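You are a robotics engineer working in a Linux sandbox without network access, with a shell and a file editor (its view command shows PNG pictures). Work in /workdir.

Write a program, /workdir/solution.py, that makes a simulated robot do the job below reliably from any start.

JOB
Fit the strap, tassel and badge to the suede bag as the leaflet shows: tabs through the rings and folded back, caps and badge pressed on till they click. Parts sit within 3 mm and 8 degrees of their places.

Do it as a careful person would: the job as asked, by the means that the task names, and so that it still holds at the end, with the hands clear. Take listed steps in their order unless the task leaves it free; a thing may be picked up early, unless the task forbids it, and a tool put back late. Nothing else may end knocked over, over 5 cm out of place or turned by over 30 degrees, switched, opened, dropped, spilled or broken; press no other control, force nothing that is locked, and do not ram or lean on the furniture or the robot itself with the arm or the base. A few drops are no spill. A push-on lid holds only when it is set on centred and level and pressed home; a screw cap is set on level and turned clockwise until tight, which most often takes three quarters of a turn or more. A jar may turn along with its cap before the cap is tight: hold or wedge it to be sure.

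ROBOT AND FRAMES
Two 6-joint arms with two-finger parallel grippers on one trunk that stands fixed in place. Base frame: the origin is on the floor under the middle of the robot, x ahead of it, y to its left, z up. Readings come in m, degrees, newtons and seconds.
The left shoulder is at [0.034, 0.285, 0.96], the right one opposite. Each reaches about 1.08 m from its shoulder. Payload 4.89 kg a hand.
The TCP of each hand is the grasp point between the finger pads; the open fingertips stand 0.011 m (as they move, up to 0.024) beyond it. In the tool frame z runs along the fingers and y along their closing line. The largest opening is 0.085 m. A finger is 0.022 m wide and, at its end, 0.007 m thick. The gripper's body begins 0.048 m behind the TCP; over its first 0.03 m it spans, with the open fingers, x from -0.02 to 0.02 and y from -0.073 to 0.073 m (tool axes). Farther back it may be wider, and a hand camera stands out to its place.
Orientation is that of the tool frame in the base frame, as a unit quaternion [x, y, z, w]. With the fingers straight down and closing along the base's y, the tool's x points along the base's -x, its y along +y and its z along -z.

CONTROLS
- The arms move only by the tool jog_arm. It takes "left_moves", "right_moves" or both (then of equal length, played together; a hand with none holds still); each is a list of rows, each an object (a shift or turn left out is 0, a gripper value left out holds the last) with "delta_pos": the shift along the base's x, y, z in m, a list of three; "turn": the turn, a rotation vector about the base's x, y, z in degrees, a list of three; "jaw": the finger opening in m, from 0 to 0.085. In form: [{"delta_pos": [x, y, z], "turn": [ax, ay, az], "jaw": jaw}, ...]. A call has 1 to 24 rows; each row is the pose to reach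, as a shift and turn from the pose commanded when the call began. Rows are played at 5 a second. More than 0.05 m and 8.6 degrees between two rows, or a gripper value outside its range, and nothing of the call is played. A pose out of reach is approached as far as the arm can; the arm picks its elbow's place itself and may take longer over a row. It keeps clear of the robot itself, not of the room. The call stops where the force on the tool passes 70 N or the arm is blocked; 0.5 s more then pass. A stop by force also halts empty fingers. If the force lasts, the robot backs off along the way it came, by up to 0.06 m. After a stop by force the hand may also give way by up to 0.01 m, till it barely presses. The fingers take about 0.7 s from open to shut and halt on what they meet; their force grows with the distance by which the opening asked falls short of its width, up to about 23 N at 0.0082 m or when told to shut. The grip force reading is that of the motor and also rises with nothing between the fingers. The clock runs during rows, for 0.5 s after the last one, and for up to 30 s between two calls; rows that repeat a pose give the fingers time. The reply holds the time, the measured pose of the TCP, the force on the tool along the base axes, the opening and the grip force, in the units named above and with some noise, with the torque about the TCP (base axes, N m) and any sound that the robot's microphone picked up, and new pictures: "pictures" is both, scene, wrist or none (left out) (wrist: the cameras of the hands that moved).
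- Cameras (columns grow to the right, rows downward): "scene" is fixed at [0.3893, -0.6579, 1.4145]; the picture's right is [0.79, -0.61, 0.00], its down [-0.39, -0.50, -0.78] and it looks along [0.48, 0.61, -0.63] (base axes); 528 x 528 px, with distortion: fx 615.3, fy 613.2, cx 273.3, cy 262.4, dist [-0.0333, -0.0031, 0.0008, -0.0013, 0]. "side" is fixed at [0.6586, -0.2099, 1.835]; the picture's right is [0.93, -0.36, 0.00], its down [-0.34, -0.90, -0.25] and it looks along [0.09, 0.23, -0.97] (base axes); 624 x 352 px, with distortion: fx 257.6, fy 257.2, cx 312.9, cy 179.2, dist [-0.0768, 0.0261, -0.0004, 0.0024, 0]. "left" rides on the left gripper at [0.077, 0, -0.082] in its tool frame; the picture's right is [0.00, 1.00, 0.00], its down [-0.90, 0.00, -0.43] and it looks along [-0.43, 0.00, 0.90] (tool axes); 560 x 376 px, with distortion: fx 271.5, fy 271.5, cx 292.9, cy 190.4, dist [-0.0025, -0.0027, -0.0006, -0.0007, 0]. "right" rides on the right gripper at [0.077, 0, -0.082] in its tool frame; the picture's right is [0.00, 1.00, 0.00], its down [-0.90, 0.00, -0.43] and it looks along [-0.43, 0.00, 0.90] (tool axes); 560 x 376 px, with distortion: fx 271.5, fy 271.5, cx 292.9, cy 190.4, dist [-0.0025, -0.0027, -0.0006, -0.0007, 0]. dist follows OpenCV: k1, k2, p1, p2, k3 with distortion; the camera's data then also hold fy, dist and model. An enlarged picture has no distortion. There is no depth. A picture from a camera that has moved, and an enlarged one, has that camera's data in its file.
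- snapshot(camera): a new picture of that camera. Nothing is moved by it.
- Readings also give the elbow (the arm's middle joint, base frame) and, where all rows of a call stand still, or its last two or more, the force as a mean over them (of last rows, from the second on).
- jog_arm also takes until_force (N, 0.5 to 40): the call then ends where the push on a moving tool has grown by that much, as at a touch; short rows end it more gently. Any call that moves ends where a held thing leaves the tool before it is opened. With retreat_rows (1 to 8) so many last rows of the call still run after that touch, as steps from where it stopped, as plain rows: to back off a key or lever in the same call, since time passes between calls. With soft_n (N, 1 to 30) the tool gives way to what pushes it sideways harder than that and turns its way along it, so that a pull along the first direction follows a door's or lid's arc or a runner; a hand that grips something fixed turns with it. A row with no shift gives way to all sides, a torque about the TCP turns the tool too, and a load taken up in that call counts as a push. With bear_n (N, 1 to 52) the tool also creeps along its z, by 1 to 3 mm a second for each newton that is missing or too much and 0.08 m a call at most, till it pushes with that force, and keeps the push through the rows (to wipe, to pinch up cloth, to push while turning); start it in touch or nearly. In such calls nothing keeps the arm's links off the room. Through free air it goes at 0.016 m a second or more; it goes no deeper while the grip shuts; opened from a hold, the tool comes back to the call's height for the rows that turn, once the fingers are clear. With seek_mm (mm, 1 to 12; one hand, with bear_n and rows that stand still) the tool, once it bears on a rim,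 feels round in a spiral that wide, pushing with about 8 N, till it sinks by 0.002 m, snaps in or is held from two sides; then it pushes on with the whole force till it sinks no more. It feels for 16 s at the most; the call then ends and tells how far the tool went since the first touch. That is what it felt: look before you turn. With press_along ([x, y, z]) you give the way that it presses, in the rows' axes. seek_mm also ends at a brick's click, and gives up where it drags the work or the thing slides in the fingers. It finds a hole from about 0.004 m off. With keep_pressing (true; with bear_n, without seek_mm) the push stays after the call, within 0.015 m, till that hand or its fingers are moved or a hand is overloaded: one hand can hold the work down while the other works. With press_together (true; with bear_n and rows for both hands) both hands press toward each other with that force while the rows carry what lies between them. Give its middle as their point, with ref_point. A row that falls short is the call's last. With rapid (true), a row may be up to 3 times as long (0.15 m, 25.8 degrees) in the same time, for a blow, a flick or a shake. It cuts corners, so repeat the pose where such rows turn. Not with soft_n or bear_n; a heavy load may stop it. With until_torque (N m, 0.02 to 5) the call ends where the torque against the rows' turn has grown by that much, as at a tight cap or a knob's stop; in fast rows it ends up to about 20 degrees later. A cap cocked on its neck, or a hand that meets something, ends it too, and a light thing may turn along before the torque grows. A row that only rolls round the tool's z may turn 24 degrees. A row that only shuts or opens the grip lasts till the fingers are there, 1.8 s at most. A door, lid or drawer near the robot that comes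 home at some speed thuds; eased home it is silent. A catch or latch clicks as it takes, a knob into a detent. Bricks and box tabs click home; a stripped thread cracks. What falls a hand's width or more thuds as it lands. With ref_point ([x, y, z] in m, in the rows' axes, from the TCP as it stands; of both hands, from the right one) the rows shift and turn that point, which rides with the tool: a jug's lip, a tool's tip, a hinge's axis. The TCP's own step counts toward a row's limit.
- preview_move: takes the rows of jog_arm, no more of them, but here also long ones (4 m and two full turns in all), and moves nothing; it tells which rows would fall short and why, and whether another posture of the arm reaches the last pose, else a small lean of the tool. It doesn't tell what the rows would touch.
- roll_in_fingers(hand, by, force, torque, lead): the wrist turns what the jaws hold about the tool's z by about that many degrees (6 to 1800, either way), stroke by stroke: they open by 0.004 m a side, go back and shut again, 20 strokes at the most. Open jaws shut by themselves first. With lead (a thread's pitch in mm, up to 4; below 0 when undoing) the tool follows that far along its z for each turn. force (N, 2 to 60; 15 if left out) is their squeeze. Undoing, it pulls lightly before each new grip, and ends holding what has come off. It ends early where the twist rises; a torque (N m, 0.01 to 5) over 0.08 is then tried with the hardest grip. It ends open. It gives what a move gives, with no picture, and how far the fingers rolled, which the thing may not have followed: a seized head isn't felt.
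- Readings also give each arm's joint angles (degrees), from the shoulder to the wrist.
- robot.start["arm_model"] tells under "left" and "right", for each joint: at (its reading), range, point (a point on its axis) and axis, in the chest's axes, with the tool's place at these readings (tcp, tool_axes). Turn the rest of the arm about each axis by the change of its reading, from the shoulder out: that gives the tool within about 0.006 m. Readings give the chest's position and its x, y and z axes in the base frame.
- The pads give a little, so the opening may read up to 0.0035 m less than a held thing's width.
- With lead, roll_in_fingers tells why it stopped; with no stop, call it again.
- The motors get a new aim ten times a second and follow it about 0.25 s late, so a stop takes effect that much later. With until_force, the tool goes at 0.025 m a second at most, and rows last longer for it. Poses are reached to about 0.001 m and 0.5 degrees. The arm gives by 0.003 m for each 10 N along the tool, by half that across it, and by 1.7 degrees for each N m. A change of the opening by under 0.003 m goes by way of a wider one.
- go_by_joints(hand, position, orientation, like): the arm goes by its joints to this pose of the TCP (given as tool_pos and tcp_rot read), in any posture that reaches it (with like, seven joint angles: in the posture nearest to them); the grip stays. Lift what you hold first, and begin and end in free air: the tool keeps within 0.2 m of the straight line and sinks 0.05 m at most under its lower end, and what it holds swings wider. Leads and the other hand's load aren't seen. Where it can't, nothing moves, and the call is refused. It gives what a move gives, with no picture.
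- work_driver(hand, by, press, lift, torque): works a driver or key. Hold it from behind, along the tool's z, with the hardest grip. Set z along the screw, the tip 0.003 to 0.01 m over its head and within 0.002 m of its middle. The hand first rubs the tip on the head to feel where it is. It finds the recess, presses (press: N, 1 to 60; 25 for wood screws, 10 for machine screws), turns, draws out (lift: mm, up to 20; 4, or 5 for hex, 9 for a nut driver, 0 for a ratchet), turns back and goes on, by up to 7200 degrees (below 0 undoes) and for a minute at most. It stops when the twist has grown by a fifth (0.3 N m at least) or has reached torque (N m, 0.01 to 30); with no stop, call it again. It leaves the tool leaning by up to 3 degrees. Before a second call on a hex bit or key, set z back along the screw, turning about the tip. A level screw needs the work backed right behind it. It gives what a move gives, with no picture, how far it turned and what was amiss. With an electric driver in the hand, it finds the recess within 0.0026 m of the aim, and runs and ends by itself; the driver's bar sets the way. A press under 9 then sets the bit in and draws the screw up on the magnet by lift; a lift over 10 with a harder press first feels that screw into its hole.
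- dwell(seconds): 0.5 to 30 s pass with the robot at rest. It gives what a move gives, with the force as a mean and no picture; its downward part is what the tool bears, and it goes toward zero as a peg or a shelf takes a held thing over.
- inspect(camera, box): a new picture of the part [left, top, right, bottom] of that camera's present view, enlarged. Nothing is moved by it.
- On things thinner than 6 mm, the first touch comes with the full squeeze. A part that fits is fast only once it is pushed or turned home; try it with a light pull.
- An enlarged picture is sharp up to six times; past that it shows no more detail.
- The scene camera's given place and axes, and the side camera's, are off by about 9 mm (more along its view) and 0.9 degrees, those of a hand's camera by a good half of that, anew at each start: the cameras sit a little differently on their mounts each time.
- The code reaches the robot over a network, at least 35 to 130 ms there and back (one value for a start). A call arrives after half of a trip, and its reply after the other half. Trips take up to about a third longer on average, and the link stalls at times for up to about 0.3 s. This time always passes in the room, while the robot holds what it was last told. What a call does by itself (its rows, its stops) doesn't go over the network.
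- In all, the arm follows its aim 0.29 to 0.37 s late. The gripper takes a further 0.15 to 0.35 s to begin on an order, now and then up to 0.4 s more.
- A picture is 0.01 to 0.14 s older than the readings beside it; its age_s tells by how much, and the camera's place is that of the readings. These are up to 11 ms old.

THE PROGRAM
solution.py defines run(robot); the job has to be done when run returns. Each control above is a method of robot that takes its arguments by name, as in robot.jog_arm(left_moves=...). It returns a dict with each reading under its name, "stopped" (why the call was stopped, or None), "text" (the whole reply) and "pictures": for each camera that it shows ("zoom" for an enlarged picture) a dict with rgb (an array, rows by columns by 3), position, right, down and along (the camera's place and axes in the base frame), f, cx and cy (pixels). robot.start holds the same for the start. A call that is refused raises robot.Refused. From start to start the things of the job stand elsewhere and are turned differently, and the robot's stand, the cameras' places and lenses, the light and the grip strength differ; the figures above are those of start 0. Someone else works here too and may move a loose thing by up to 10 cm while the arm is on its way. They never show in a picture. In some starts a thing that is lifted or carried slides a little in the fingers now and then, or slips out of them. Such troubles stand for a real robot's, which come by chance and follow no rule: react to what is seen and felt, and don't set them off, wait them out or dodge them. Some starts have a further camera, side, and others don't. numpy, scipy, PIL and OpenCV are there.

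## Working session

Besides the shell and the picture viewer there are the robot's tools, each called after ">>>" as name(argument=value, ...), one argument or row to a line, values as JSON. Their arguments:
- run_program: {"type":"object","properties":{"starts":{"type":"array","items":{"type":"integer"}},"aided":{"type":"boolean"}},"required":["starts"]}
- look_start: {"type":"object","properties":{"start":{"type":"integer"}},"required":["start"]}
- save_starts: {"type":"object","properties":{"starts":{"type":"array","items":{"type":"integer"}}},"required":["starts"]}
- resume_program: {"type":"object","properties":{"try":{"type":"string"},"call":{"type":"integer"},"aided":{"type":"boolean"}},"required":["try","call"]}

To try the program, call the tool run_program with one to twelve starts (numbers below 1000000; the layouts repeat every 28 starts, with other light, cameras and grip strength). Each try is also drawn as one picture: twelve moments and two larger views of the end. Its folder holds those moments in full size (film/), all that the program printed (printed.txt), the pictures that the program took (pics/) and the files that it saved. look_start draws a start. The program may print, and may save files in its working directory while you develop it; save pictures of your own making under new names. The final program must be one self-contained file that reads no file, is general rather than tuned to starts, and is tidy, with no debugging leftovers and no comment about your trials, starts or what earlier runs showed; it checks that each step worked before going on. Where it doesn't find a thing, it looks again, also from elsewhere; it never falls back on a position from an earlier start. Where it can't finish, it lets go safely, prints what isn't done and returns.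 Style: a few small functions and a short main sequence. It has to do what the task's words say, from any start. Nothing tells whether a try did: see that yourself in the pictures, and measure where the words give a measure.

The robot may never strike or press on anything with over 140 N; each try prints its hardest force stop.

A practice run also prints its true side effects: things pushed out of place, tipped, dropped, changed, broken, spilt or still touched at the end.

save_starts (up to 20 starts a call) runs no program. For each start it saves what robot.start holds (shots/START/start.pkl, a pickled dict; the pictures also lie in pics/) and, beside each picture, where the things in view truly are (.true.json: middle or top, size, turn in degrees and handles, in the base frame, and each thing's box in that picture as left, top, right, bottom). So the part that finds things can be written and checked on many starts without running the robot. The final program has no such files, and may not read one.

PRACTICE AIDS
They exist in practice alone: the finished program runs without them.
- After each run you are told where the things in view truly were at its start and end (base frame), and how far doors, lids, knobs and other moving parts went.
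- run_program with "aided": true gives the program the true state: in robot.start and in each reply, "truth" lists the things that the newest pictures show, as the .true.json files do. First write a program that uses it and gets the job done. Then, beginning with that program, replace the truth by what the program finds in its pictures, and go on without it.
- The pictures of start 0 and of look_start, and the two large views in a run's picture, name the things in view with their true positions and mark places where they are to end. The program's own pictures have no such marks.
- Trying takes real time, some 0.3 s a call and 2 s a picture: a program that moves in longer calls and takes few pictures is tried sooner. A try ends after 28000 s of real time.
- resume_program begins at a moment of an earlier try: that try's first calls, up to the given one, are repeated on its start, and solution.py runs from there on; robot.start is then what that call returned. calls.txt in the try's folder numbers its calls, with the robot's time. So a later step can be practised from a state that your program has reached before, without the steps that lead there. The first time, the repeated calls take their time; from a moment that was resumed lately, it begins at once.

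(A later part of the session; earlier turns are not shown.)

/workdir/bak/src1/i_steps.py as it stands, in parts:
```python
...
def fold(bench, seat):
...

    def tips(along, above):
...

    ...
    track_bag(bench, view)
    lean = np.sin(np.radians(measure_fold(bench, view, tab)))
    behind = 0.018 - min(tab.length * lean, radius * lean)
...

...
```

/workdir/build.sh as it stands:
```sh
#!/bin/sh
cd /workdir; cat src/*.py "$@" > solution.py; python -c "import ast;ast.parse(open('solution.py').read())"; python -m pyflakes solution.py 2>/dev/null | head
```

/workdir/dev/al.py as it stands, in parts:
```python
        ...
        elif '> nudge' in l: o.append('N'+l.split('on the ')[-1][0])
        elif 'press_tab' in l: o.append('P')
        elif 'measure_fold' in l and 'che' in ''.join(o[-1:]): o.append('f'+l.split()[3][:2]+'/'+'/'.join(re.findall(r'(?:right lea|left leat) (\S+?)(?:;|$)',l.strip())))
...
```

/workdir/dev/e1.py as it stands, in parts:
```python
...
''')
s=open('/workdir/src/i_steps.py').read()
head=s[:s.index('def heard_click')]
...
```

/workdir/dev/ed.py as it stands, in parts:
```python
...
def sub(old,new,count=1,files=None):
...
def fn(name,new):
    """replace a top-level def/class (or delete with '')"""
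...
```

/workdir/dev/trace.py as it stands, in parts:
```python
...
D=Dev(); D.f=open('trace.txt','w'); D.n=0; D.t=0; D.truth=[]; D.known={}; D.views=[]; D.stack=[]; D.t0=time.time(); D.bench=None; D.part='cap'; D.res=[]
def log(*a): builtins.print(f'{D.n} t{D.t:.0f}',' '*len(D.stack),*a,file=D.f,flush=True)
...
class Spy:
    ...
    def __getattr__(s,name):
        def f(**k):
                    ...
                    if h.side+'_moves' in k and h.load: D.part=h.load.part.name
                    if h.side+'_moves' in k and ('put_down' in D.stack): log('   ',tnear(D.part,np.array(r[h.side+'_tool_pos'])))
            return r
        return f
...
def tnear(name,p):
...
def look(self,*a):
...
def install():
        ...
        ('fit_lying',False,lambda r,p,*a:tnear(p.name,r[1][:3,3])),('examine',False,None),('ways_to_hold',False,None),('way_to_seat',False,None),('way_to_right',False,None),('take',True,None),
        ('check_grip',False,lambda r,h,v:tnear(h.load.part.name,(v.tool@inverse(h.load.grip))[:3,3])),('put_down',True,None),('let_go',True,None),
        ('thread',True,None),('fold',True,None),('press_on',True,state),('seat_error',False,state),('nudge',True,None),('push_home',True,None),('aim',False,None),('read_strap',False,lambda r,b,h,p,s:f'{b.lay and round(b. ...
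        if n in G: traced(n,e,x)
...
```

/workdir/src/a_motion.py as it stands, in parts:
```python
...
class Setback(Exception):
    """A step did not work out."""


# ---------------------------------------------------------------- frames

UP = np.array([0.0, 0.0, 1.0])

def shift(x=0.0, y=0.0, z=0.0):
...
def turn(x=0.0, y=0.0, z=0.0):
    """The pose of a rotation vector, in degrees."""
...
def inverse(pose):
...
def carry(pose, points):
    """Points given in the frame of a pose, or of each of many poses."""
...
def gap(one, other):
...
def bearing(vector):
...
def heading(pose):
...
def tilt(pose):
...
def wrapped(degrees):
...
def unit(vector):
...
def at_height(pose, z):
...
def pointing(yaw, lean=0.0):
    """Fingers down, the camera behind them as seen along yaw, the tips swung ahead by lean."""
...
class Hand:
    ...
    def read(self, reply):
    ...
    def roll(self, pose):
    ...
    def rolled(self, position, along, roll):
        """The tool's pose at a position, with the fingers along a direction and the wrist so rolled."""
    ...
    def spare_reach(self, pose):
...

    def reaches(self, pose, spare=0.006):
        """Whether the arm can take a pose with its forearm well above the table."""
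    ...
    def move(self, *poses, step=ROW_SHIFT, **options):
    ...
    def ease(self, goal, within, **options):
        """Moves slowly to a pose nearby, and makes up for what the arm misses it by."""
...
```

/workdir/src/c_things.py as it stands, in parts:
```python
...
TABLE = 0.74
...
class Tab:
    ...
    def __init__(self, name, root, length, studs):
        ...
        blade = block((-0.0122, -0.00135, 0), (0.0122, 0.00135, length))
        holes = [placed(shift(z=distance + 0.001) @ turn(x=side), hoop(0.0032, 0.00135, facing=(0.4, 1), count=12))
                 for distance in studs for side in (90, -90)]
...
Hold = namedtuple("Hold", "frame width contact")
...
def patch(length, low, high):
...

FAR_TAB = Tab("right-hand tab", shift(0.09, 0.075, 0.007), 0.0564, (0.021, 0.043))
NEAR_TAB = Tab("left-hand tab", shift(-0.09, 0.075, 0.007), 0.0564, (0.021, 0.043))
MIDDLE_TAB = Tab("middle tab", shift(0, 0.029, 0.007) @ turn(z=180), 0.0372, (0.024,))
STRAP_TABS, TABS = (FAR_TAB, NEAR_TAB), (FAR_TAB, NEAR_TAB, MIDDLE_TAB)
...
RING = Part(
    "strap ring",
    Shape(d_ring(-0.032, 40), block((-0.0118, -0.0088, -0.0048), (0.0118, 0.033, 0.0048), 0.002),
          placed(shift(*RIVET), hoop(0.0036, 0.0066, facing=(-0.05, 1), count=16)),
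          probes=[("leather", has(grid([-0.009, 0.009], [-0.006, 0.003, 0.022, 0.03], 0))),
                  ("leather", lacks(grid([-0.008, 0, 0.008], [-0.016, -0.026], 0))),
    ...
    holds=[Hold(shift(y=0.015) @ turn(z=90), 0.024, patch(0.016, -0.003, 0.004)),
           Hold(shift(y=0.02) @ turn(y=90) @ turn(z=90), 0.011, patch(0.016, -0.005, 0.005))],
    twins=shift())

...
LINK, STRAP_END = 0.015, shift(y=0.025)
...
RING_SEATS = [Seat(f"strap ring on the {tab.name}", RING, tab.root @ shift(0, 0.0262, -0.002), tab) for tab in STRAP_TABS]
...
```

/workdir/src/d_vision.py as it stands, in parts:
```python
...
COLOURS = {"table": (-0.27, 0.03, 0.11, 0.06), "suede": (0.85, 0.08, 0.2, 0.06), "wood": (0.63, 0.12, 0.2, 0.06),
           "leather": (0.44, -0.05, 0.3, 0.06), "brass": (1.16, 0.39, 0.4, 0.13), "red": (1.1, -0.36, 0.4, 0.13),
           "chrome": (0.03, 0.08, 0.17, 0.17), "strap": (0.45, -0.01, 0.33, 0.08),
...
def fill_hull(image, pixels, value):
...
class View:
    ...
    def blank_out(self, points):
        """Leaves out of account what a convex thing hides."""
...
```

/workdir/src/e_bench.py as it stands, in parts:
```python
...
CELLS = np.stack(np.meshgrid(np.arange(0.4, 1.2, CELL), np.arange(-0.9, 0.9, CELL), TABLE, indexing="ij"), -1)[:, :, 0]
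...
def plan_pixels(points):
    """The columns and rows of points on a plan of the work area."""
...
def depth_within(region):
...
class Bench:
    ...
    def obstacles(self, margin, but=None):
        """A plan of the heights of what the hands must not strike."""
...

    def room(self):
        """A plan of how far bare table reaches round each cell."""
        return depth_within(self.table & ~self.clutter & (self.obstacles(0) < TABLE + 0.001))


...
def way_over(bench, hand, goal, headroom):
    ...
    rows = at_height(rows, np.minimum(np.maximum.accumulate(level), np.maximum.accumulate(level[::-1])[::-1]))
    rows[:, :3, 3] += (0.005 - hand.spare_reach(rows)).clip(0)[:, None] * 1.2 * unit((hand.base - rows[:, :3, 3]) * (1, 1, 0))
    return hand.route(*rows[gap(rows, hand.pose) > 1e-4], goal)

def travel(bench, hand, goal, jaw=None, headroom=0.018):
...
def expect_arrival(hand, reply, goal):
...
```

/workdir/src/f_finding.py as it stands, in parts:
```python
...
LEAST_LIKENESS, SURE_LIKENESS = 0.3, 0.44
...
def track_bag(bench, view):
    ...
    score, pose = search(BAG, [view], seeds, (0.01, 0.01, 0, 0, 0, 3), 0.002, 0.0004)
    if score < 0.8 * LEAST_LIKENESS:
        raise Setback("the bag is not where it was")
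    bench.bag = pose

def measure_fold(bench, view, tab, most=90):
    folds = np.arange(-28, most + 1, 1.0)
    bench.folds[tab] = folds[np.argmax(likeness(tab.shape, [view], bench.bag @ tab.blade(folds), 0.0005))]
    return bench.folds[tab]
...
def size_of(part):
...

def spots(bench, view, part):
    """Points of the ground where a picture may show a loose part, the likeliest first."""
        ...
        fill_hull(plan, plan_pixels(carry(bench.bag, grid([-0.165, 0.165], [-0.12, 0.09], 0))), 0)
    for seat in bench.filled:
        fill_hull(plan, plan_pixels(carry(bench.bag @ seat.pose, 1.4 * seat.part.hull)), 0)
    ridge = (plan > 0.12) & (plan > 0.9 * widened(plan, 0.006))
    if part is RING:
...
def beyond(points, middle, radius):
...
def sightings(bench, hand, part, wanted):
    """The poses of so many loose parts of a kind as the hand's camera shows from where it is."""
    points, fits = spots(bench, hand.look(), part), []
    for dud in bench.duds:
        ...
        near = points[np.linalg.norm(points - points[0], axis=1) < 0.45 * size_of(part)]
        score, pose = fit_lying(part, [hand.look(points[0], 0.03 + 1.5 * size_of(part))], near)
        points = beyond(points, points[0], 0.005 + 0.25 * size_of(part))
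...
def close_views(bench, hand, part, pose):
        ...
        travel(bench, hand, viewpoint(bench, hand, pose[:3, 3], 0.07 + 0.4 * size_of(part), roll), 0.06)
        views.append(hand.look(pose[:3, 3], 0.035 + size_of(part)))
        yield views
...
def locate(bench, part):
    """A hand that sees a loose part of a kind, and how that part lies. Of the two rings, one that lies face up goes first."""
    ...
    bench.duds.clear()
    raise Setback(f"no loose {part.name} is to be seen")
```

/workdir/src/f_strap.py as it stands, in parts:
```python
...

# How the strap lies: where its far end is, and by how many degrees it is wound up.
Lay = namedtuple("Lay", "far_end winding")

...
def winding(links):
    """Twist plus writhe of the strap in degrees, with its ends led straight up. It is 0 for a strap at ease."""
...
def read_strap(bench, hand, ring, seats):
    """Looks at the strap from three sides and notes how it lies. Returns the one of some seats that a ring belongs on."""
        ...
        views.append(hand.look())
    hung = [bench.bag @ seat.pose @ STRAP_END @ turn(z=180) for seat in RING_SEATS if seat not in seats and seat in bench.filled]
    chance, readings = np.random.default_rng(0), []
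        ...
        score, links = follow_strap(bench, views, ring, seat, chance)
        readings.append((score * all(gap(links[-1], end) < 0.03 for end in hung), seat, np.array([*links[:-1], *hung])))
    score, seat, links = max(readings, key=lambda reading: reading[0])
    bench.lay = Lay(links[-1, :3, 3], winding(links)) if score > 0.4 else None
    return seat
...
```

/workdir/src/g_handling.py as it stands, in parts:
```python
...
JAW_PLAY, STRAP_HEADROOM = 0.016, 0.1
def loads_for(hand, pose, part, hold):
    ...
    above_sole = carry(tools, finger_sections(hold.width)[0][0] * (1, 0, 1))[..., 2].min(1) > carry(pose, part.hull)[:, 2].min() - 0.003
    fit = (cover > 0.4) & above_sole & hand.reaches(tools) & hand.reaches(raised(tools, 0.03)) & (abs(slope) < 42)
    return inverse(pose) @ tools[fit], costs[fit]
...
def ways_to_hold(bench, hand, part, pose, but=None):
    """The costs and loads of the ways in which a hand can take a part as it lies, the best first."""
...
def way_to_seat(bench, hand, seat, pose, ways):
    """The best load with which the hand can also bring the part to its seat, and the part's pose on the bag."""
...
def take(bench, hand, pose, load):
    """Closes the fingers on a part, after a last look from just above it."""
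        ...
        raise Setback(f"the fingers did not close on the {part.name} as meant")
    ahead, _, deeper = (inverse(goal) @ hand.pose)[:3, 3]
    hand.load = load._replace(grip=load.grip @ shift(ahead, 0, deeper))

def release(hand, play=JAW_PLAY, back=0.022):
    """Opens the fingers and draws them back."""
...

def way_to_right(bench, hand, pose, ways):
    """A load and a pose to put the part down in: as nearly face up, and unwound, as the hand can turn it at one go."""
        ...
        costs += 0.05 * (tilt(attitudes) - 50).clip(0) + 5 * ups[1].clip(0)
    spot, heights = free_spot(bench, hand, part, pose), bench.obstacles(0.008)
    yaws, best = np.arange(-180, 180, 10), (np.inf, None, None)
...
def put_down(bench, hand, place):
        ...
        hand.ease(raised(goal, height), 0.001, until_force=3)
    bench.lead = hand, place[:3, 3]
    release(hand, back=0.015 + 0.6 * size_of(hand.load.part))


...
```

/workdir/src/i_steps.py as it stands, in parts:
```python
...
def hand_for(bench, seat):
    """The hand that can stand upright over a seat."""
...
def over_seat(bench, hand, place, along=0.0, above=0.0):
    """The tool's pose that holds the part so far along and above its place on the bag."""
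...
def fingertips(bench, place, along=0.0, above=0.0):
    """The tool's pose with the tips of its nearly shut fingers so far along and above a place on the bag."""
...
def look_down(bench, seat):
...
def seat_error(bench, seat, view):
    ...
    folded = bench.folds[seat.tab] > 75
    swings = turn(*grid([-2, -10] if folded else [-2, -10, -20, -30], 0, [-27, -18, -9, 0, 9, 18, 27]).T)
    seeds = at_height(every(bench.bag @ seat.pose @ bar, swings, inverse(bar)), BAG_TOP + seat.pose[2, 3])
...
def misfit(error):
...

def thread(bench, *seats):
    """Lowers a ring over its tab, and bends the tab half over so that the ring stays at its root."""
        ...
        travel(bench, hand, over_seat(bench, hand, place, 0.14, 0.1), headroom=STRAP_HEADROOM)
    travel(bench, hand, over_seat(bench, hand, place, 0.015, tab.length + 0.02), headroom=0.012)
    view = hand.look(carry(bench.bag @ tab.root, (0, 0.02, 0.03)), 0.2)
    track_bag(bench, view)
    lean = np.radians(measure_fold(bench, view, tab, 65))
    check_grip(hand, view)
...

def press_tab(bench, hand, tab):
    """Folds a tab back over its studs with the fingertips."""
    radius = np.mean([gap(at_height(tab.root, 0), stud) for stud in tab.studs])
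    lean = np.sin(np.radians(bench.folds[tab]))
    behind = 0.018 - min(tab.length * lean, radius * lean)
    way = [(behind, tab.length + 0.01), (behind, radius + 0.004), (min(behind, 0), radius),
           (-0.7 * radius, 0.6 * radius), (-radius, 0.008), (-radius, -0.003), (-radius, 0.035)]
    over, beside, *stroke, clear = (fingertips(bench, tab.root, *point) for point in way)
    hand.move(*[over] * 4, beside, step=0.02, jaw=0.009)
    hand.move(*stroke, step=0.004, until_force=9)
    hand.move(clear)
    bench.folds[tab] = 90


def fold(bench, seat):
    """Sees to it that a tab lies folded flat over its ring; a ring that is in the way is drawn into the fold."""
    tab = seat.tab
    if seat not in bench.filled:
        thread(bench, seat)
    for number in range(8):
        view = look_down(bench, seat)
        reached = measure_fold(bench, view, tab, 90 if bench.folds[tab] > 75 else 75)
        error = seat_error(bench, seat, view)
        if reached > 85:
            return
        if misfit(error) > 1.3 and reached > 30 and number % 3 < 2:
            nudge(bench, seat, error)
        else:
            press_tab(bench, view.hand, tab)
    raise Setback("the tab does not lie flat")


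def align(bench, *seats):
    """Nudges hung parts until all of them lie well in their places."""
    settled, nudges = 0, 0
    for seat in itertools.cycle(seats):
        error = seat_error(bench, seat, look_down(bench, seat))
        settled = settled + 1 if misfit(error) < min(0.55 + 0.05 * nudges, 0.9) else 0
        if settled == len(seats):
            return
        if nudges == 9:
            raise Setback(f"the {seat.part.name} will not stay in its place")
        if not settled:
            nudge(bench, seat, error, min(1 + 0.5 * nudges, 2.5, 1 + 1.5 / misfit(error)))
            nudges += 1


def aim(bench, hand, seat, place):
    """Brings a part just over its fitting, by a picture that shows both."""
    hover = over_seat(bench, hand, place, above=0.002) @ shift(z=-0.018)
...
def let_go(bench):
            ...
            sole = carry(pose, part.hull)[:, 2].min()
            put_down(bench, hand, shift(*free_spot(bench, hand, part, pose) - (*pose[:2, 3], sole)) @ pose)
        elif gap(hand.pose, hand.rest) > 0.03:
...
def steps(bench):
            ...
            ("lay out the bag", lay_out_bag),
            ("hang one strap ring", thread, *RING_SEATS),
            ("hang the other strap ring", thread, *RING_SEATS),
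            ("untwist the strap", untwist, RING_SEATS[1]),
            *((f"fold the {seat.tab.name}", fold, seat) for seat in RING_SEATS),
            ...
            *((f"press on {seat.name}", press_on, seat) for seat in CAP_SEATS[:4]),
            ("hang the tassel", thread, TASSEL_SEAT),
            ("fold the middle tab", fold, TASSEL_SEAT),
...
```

View /workdir/v/a.png

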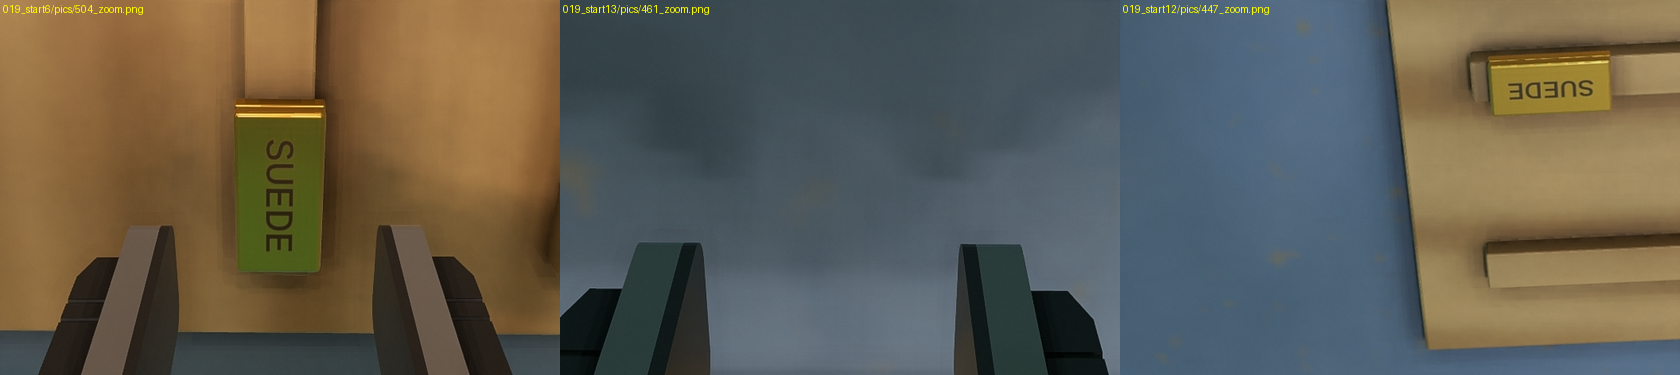

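```bash
cd /workdir/dev && cat > e2.py <<'E'
from ed import *
sub('''    """A step did not work out."""
''','''    """A step did not work out."""


class Astray(Setback):
    """A part is not to be seen or not to be had."""
''')
sub('shift(z=distance + 0.001)','shift(z=distance + 0.0003)')
sub('0.0564, (0.021','0.056, (0.021',2); sub('0.0372, (0.024','0.0367, (0.024')
sub('"brass": (1.16, 0.39, 0.4, 0.13)','"brass": (1.16, 0.5, 0.42, 0.22)')
sub('''           Hold(shift(y=0.02) @ turn(y=90) @ turn(z=90), 0.011, patch(0.016, -0.005, 0.005))],
''','''           Hold(shift(y=0.02) @ turn(y=90) @ turn(z=90), 0.011, patch(0.016, -0.005, 0.005)),
           *(Hold(shift(y=0.015) @ turn(y=roll) @ turn(z=90), 0.0225, patch(0.016, -0.006, 0.006)) for roll in (42, -42))],
''')
sub('''    fit = (cover > 0.4) & above_sole''','''    fit = (cover > 0.45) & above_sole''')
# room, clutter
sub('''    def room(self):
        """A plan of how far bare table reaches round each cell."""
        return depth_within(self.table & ~self.clutter & (self.obstacles(0) < TABLE + 0.001))
''','''    def note_lying(self, part, pose, there):
        self.clutter = fill_hull(np.uint8(self.clutter), plan_pixels(carry(pose, 1.5 * part.hull)), int(there)) > 0

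    def free_spot(self, hand, wish):
        """A point of bare table near a given one, well within reach and well away from the edges."""
        room = depth_within(self.table & ~self.clutter & (self.obstacles(0.01) < TABLE + 0.001))
        stretch = np.linalg.norm((CELLS - hand.base)[..., :2], axis=-1)
        cost = (np.linalg.norm(CELLS - wish, axis=-1) + 3 * (stretch - 0.82).clip(0)
                - 5 * room.clip(0, 0.055) - 2 * depth_within(self.table).clip(0, 0.15))
        return CELLS.reshape(-1, 3)[cost.argmin()]
''')
fn('free_spot','')
sub('''    rows[:, :3, 3] += (0.005 - hand.spare_reach(rows)).clip(0)[:, None] * 1.2 * unit((hand.base - rows[:, :3, 3]) * (1, 1, 0))
''','''    rows = hand.drawn_in(rows)
''')
sub('''    def reaches(self, pose''','''    def drawn_in(self, pose):
        """A pose shifted toward the arm until it is within reach."""
        inward = unit((self.base - pose[..., :3, 3]) * (1, 1, 0)).T
        return shift(*(1.3 * np.maximum(0.005 - self.spare_reach(pose), 0) * inward)) @ pose

    def reaches(self, pose''')
sub('''    ahead, _, deeper = (inverse(goal) @ hand.pose)[:3, 3]
''','''    bench.note_lying(part, pose, False)
    ahead, _, deeper = (inverse(goal) @ hand.pose)[:3, 3]
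''')
sub('''    bench.lead = hand, place[:3, 3]
''','''    bench.lead = hand, place[:3, 3]
    bench.note_lying(hand.load.part, place, True)
''')
sub('def way_to_right(bench, hand, pose, ways):','def way_to_right(bench, hand, pose, ways, wish):')
sub('''    spot, heights = free_spot(bench, hand, part, pose), bench.obstacles(0.008)''','''    spot, heights = bench.free_spot(hand, wish), bench.obstacles(0.008)''')
sub('''shift(*free_spot(bench, hand, part, pose) - (*pose[:2, 3], sole))''','''shift(*bench.free_spot(hand, pose[:3, 3]) - (*pose[:2, 3], sole))''')
fn('fetch','''
def fetch(bench, seats, found=None):
    """Finds a part for one of some seats, lays it face up if need be and picks it up.
    Returns the hand, the seat and the pose that the part is to have on the bag."""
    part = seats[0].part
    for _ in range(5):
        hand, pose = found or locate(bench, part)
        ways, found, bench.lay = ways_to_hold(bench, hand, part, pose), None, None
        if not ways:
            bench.duds.append((pose @ part.heart)[:3, 3])
            raise Astray(f"the fingers cannot get at the {part.name}")
        seat = read_strap(bench, hand, pose, seats) if part is RING else seats[0]
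        load, place = way_to_seat(bench, hand, seat, pose, ways if tilt(pose) < 60 else [])
        if load:
            take(bench, hand, pose, load)
            return hand, seat, place
        wish = carry(bench.bag @ seat.pose, (0, 0.13, 0)) if part is RING else pose[:3, 3]
        load, place = way_to_right(bench, hand, pose, ways, wish)
        take(bench, hand, pose, load)
        put_down(bench, hand, place)
    raise Astray(f"the {part.name} will not lie face up")
''')
# finding
sub('''    for seat in bench.filled:
        fill_hull(plan, plan_pixels(carry(bench.bag @ seat.pose, 1.4 * seat.part.hull)), 0)
''','')
sub('''def spots(bench, view, part):''','''def look_past_fitted(bench, hand, *focus):
    """A view in which the parts that are fitted already are blanked out."""
    view = hand.look(*focus)
    for seat in bench.filled:
        view.blank_out(carry(bench.bag @ seat.pose, 1.15 * seat.part.hull))
    return view


def is_hung(bench, part, pose):
    return any(gap(pose @ inverse(seat.pose) @ seat.tab.root, bench.bag @ seat.tab.root) < 0.025
               for seat in bench.filled if seat.part is part and seat.tab)


def spots(bench, view, part):''')
sub('spots(bench, hand.look(), part), []','spots(bench, look_past_fitted(bench, hand), part), []')
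sub('[hand.look(points[0], 0.03 + 1.5 * size_of(part))]','[look_past_fitted(bench, hand, points[0], 0.03 + 1.5 * size_of(part))]')
sub('views.append(hand.look(pose[:3, 3], 0.035 + size_of(part)))','views.append(look_past_fitted(bench, hand, pose[:3, 3], 0.035 + size_of(part)))')
sub('''        if score < 0.8 * LEAST_LIKENESS:
            bench.duds''','''        if score < 0.4 * len(views) * LEAST_LIKENESS or is_hung(bench, part, pose):
            bench.duds''')
sub('raise Setback(f"no loose','raise Astray(f"no loose')
sub('''def measure_fold(bench, view, tab, most=90):
    folds = np.arange(-28, most + 1, 1.0)
''','''def measure_fold(bench, view, tab):
    """By how many degrees a tab that is not yet folded leans over."""
    folds = np.arange(-28, 66.0)
''')
# strap
sub('''# How the strap lies: where its far end is, and by how many degrees it is wound up.
Lay = namedtuple("Lay", "far_end winding")''','''# How the strap lies: where its middle and its far end are, and by how many degrees it is wound up.
Lay = namedtuple("Lay", "middle far_end winding")''')
sub('''bench.bag @ seat.pose @ STRAP_END @ turn(z=180) for''','''bench.bag @ seat.tab.root @ turn(z=180) for''')
sub('''all(gap(links[-1], end) < 0.03 for end in hung)''','''all(gap(links[-1] @ shift(y=0.04), end) < 0.045 for end in hung)''')
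sub('''Lay(links[-1, :3, 3], winding(links)) if score > 0.4 else None''','''Lay(*links[[len(links) // 2, -1], :3, 3], winding(links)) if score > (0.2 if hung else 0.35) else None''')
# steps
sub('''[-27, -18, -9, 0, 9, 18, 27]''','''np.linspace(-1, 1, 13) * (24 if folded else 60)''')
s=open('/workdir/src/i_steps.py').read()
a,b=s.index('def thread('),s.index('    travel(bench, hand, over_seat(bench, hand, place, 0.015')
open('/workdir/src/i_steps.py','w').write(s[:a]+'''def thread(bench, hand, seat, place):
    """Lowers a ring over its tab, and bends the tab half over so that the ring stays at its root."""
    tab = seat.tab
    if seat.part is RING:
        travel(bench, hand, hand.drawn_in(over_seat(bench, hand, place, 0.18, 0.16)), headroom=STRAP_HEADROOM)
'''+s[b:])
sub('measure_fold(bench, view, tab, 65)','measure_fold(bench, view, tab)')
fn('untwist','''
def hung_ring(bench, seat):
    """A hand that sees the ring on a seat's tab, and how that ring lies."""
    view = look_down(bench, seat)
    return view.hand, bench.bag @ seat.pose @ seat_error(bench, seat, view)


def hang_out(bench, hand):
    """Lifts the whole strap by the ring in hand, and lets its far end down on bare table."""
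    spot = bench.free_spot(hand, carry(bench.bag, (0, 0.36, 0)))
    along = pointing(bearing(spot - hand.base), [35, 10])[:, :3, 2]
    top, low = hand.drawn_in(hand.rolled(spot + np.outer([0.6, 0.3], UP), along, hand.roll(hand.pose)))
    travel(bench, hand, top, headroom=STRAP_HEADROOM)
    expect_arrival(hand, hand.move(low, step=0.02), low)
    bench.duds.clear()


def hang(bench, *seats):
    """Hangs a part on each seat. A strap whose second ring is not to be had is hauled in by its first."""
    while empty := [seat for seat in seats if seat not in bench.filled]:
        try:
            thread(bench, *fetch(bench, empty))
        except Astray:
            for seat in bench.filled.intersection(seats):
                found = hung_ring(bench, seat)
                bench.filled.discard(seat)
                hand, _, place = fetch(bench, [seat], found)
                hang_out(bench, hand)
                thread(bench, hand, seat, place)
            raise


def untwist(bench, seat):
    """Looks at the hung strap, and hangs one ring anew if the strap is twisted or doubled back."""
    hang(bench, *RING_SEATS)
    found = hung_ring(bench, seat)
    read_strap(bench, *found, [seat])
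    if bench.lay and (abs(bench.lay.winding) > 180 or carry(inverse(bench.bag), bench.lay.middle)[1] < 0.2):
        bench.filled.discard(seat)
        thread(bench, *fetch(bench, [seat], found))
        raise Setback("the strap was twisted")
''')
fn('nudge','''
def nudge(bench, seat, error, beyond=(0, 0, 0)):
    """Takes hold of a hung part and slides it to its seat, or beyond it by an x, y and yaw."""
    hand, pose = hand_for(bench, seat), bench.bag @ seat.pose @ error
    ways = ways_to_hold(bench, hand, seat.part, pose, seat)
    if not ways:
        raise Setback(f"the fingers cannot get at the {seat.part.name}")
    take(bench, hand, pose, ways[0][1])
    goal = bench.bag @ seat.pose @ shift(*beyond[:2]) @ turn(z=beyond[2] - heading(error)) @ shift(*-error[:2, 3]) @ error
    hand.ease(goal @ hand.load.grip, 0.0005, until_force=5)
    release(hand)
    bench.folds[seat.tab] = min(bench.folds[seat.tab], 85)
''')
fn('press_tab','''
def press_tab(bench, hand, tab):
    """Folds a tab back over its studs with the fingertips, and notes by their height whether it lies flat."""
    radius = np.mean([gap(at_height(tab.root, 0), stud) for stud in tab.studs])
    way = [(0.036, tab.length + 0.01), (0.036, radius + 0.004), (0, radius),
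           (-0.7 * radius, 0.6 * radius), (-radius, 0.008), (-radius, -0.003), (-radius, 0.035)]
    over, beside, *stroke, clear = (fingertips(bench, tab.root, *point) for point in way)
    hand.move(*[over] * 4, beside, step=0.02, jaw=0.009)
    hand.move(*stroke, step=0.004, until_force=9)
    bench.folds[tab] = 90 if gap(hand.pose, fingertips(bench, tab.root, -radius)) < 0.0035 else 70
    hand.move(clear)
''')
fn('fold','''
def fold(bench, seat):
    """Sees to it that a tab lies folded flat over its ring; a ring that is in the way is drawn into the fold."""
    hang(bench, seat)
    for number in range(7):
        if bench.folds[seat.tab] == 90:
            return
        view = look_down(bench, seat)
        half_shut = bench.folds[seat.tab] > 65 or measure_fold(bench, view, seat.tab) > 30
        error = seat_error(bench, seat, view)
        if misfit(error) > 1.3 and half_shut and number % 3 < 2:
            nudge(bench, seat, error)
        else:
            press_tab(bench, view.hand, seat.tab)
    raise Setback("the tab does not lie flat")
''')
fn('align','''
def align(bench, *seats):
    """Nudges hung parts until all lie well in their places, allowing for how far each has sprung back."""
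    settled, nudges, allowances = 0, 0, {}
    for seat in itertools.cycle(seats):
        error = seat_error(bench, seat, look_down(bench, seat))
        settled = settled + 1 if misfit(error) < min(0.55 + 0.04 * nudges, 0.85) else 0
        if settled == len(seats):
            return
        if not settled:
            if nudges == 9:
                raise Setback(f"the {seat.part.name} will not stay in its place")
            sprung, most = np.array([*error[:2, 3], wrapped(heading(error))]), np.array([0.004, 0.003, 10])
            allowances[seat] = np.clip(allowances[seat] - 0.7 * sprung, -most, most) if seat in allowances else np.zeros(3)
            nudge(bench, seat, error, allowances[seat])
            nudges += 1
''')
sub('''            ("hang one strap ring", thread, *RING_SEATS),
            ("hang the other strap ring", thread, *RING_SEATS),
''','''            ("hang the strap", hang, *RING_SEATS),
''')
sub('("hang the tassel", thread,','("hang the tassel", hang,')
sub("('push_home',True,None),","('push_home',True,None),('hang_out',True,None),")
sub("('press_tab',False,None)","('press_tab',False,lambda r,b,h,t:b.folds[t])")
sub("""                    if h.side+'_moves' in k and ('put_down' in D.stack): log('   ',tnear(D.part,np.array(r[h.side+'_tool_pos'])))
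""","")
sub("('put_down',True,None)","('put_down',True,lambda r,b,h,p:tnear(D.part,p[:3,3]))")
E
python e2.py && cd .. && sed -i 's/def nudge(bench, seat, error, beyond=/def nudge(bench, seat, error, allowance=/; s/shift(\*beyond\[:2\]) @ turn(z=beyond\[2\]/shift(*allowance[:2]) @ turn(z=allowance[2]/' src/i_steps.py && ./build.sh dev/trace.py dev/x.py
```

```text
(no output)
```

```bash
cd /workdir && echo "D.stop='press on'" > dev/x.py && ./build.sh dev/trace.py dev/x.py
```

```text
(no output)
```

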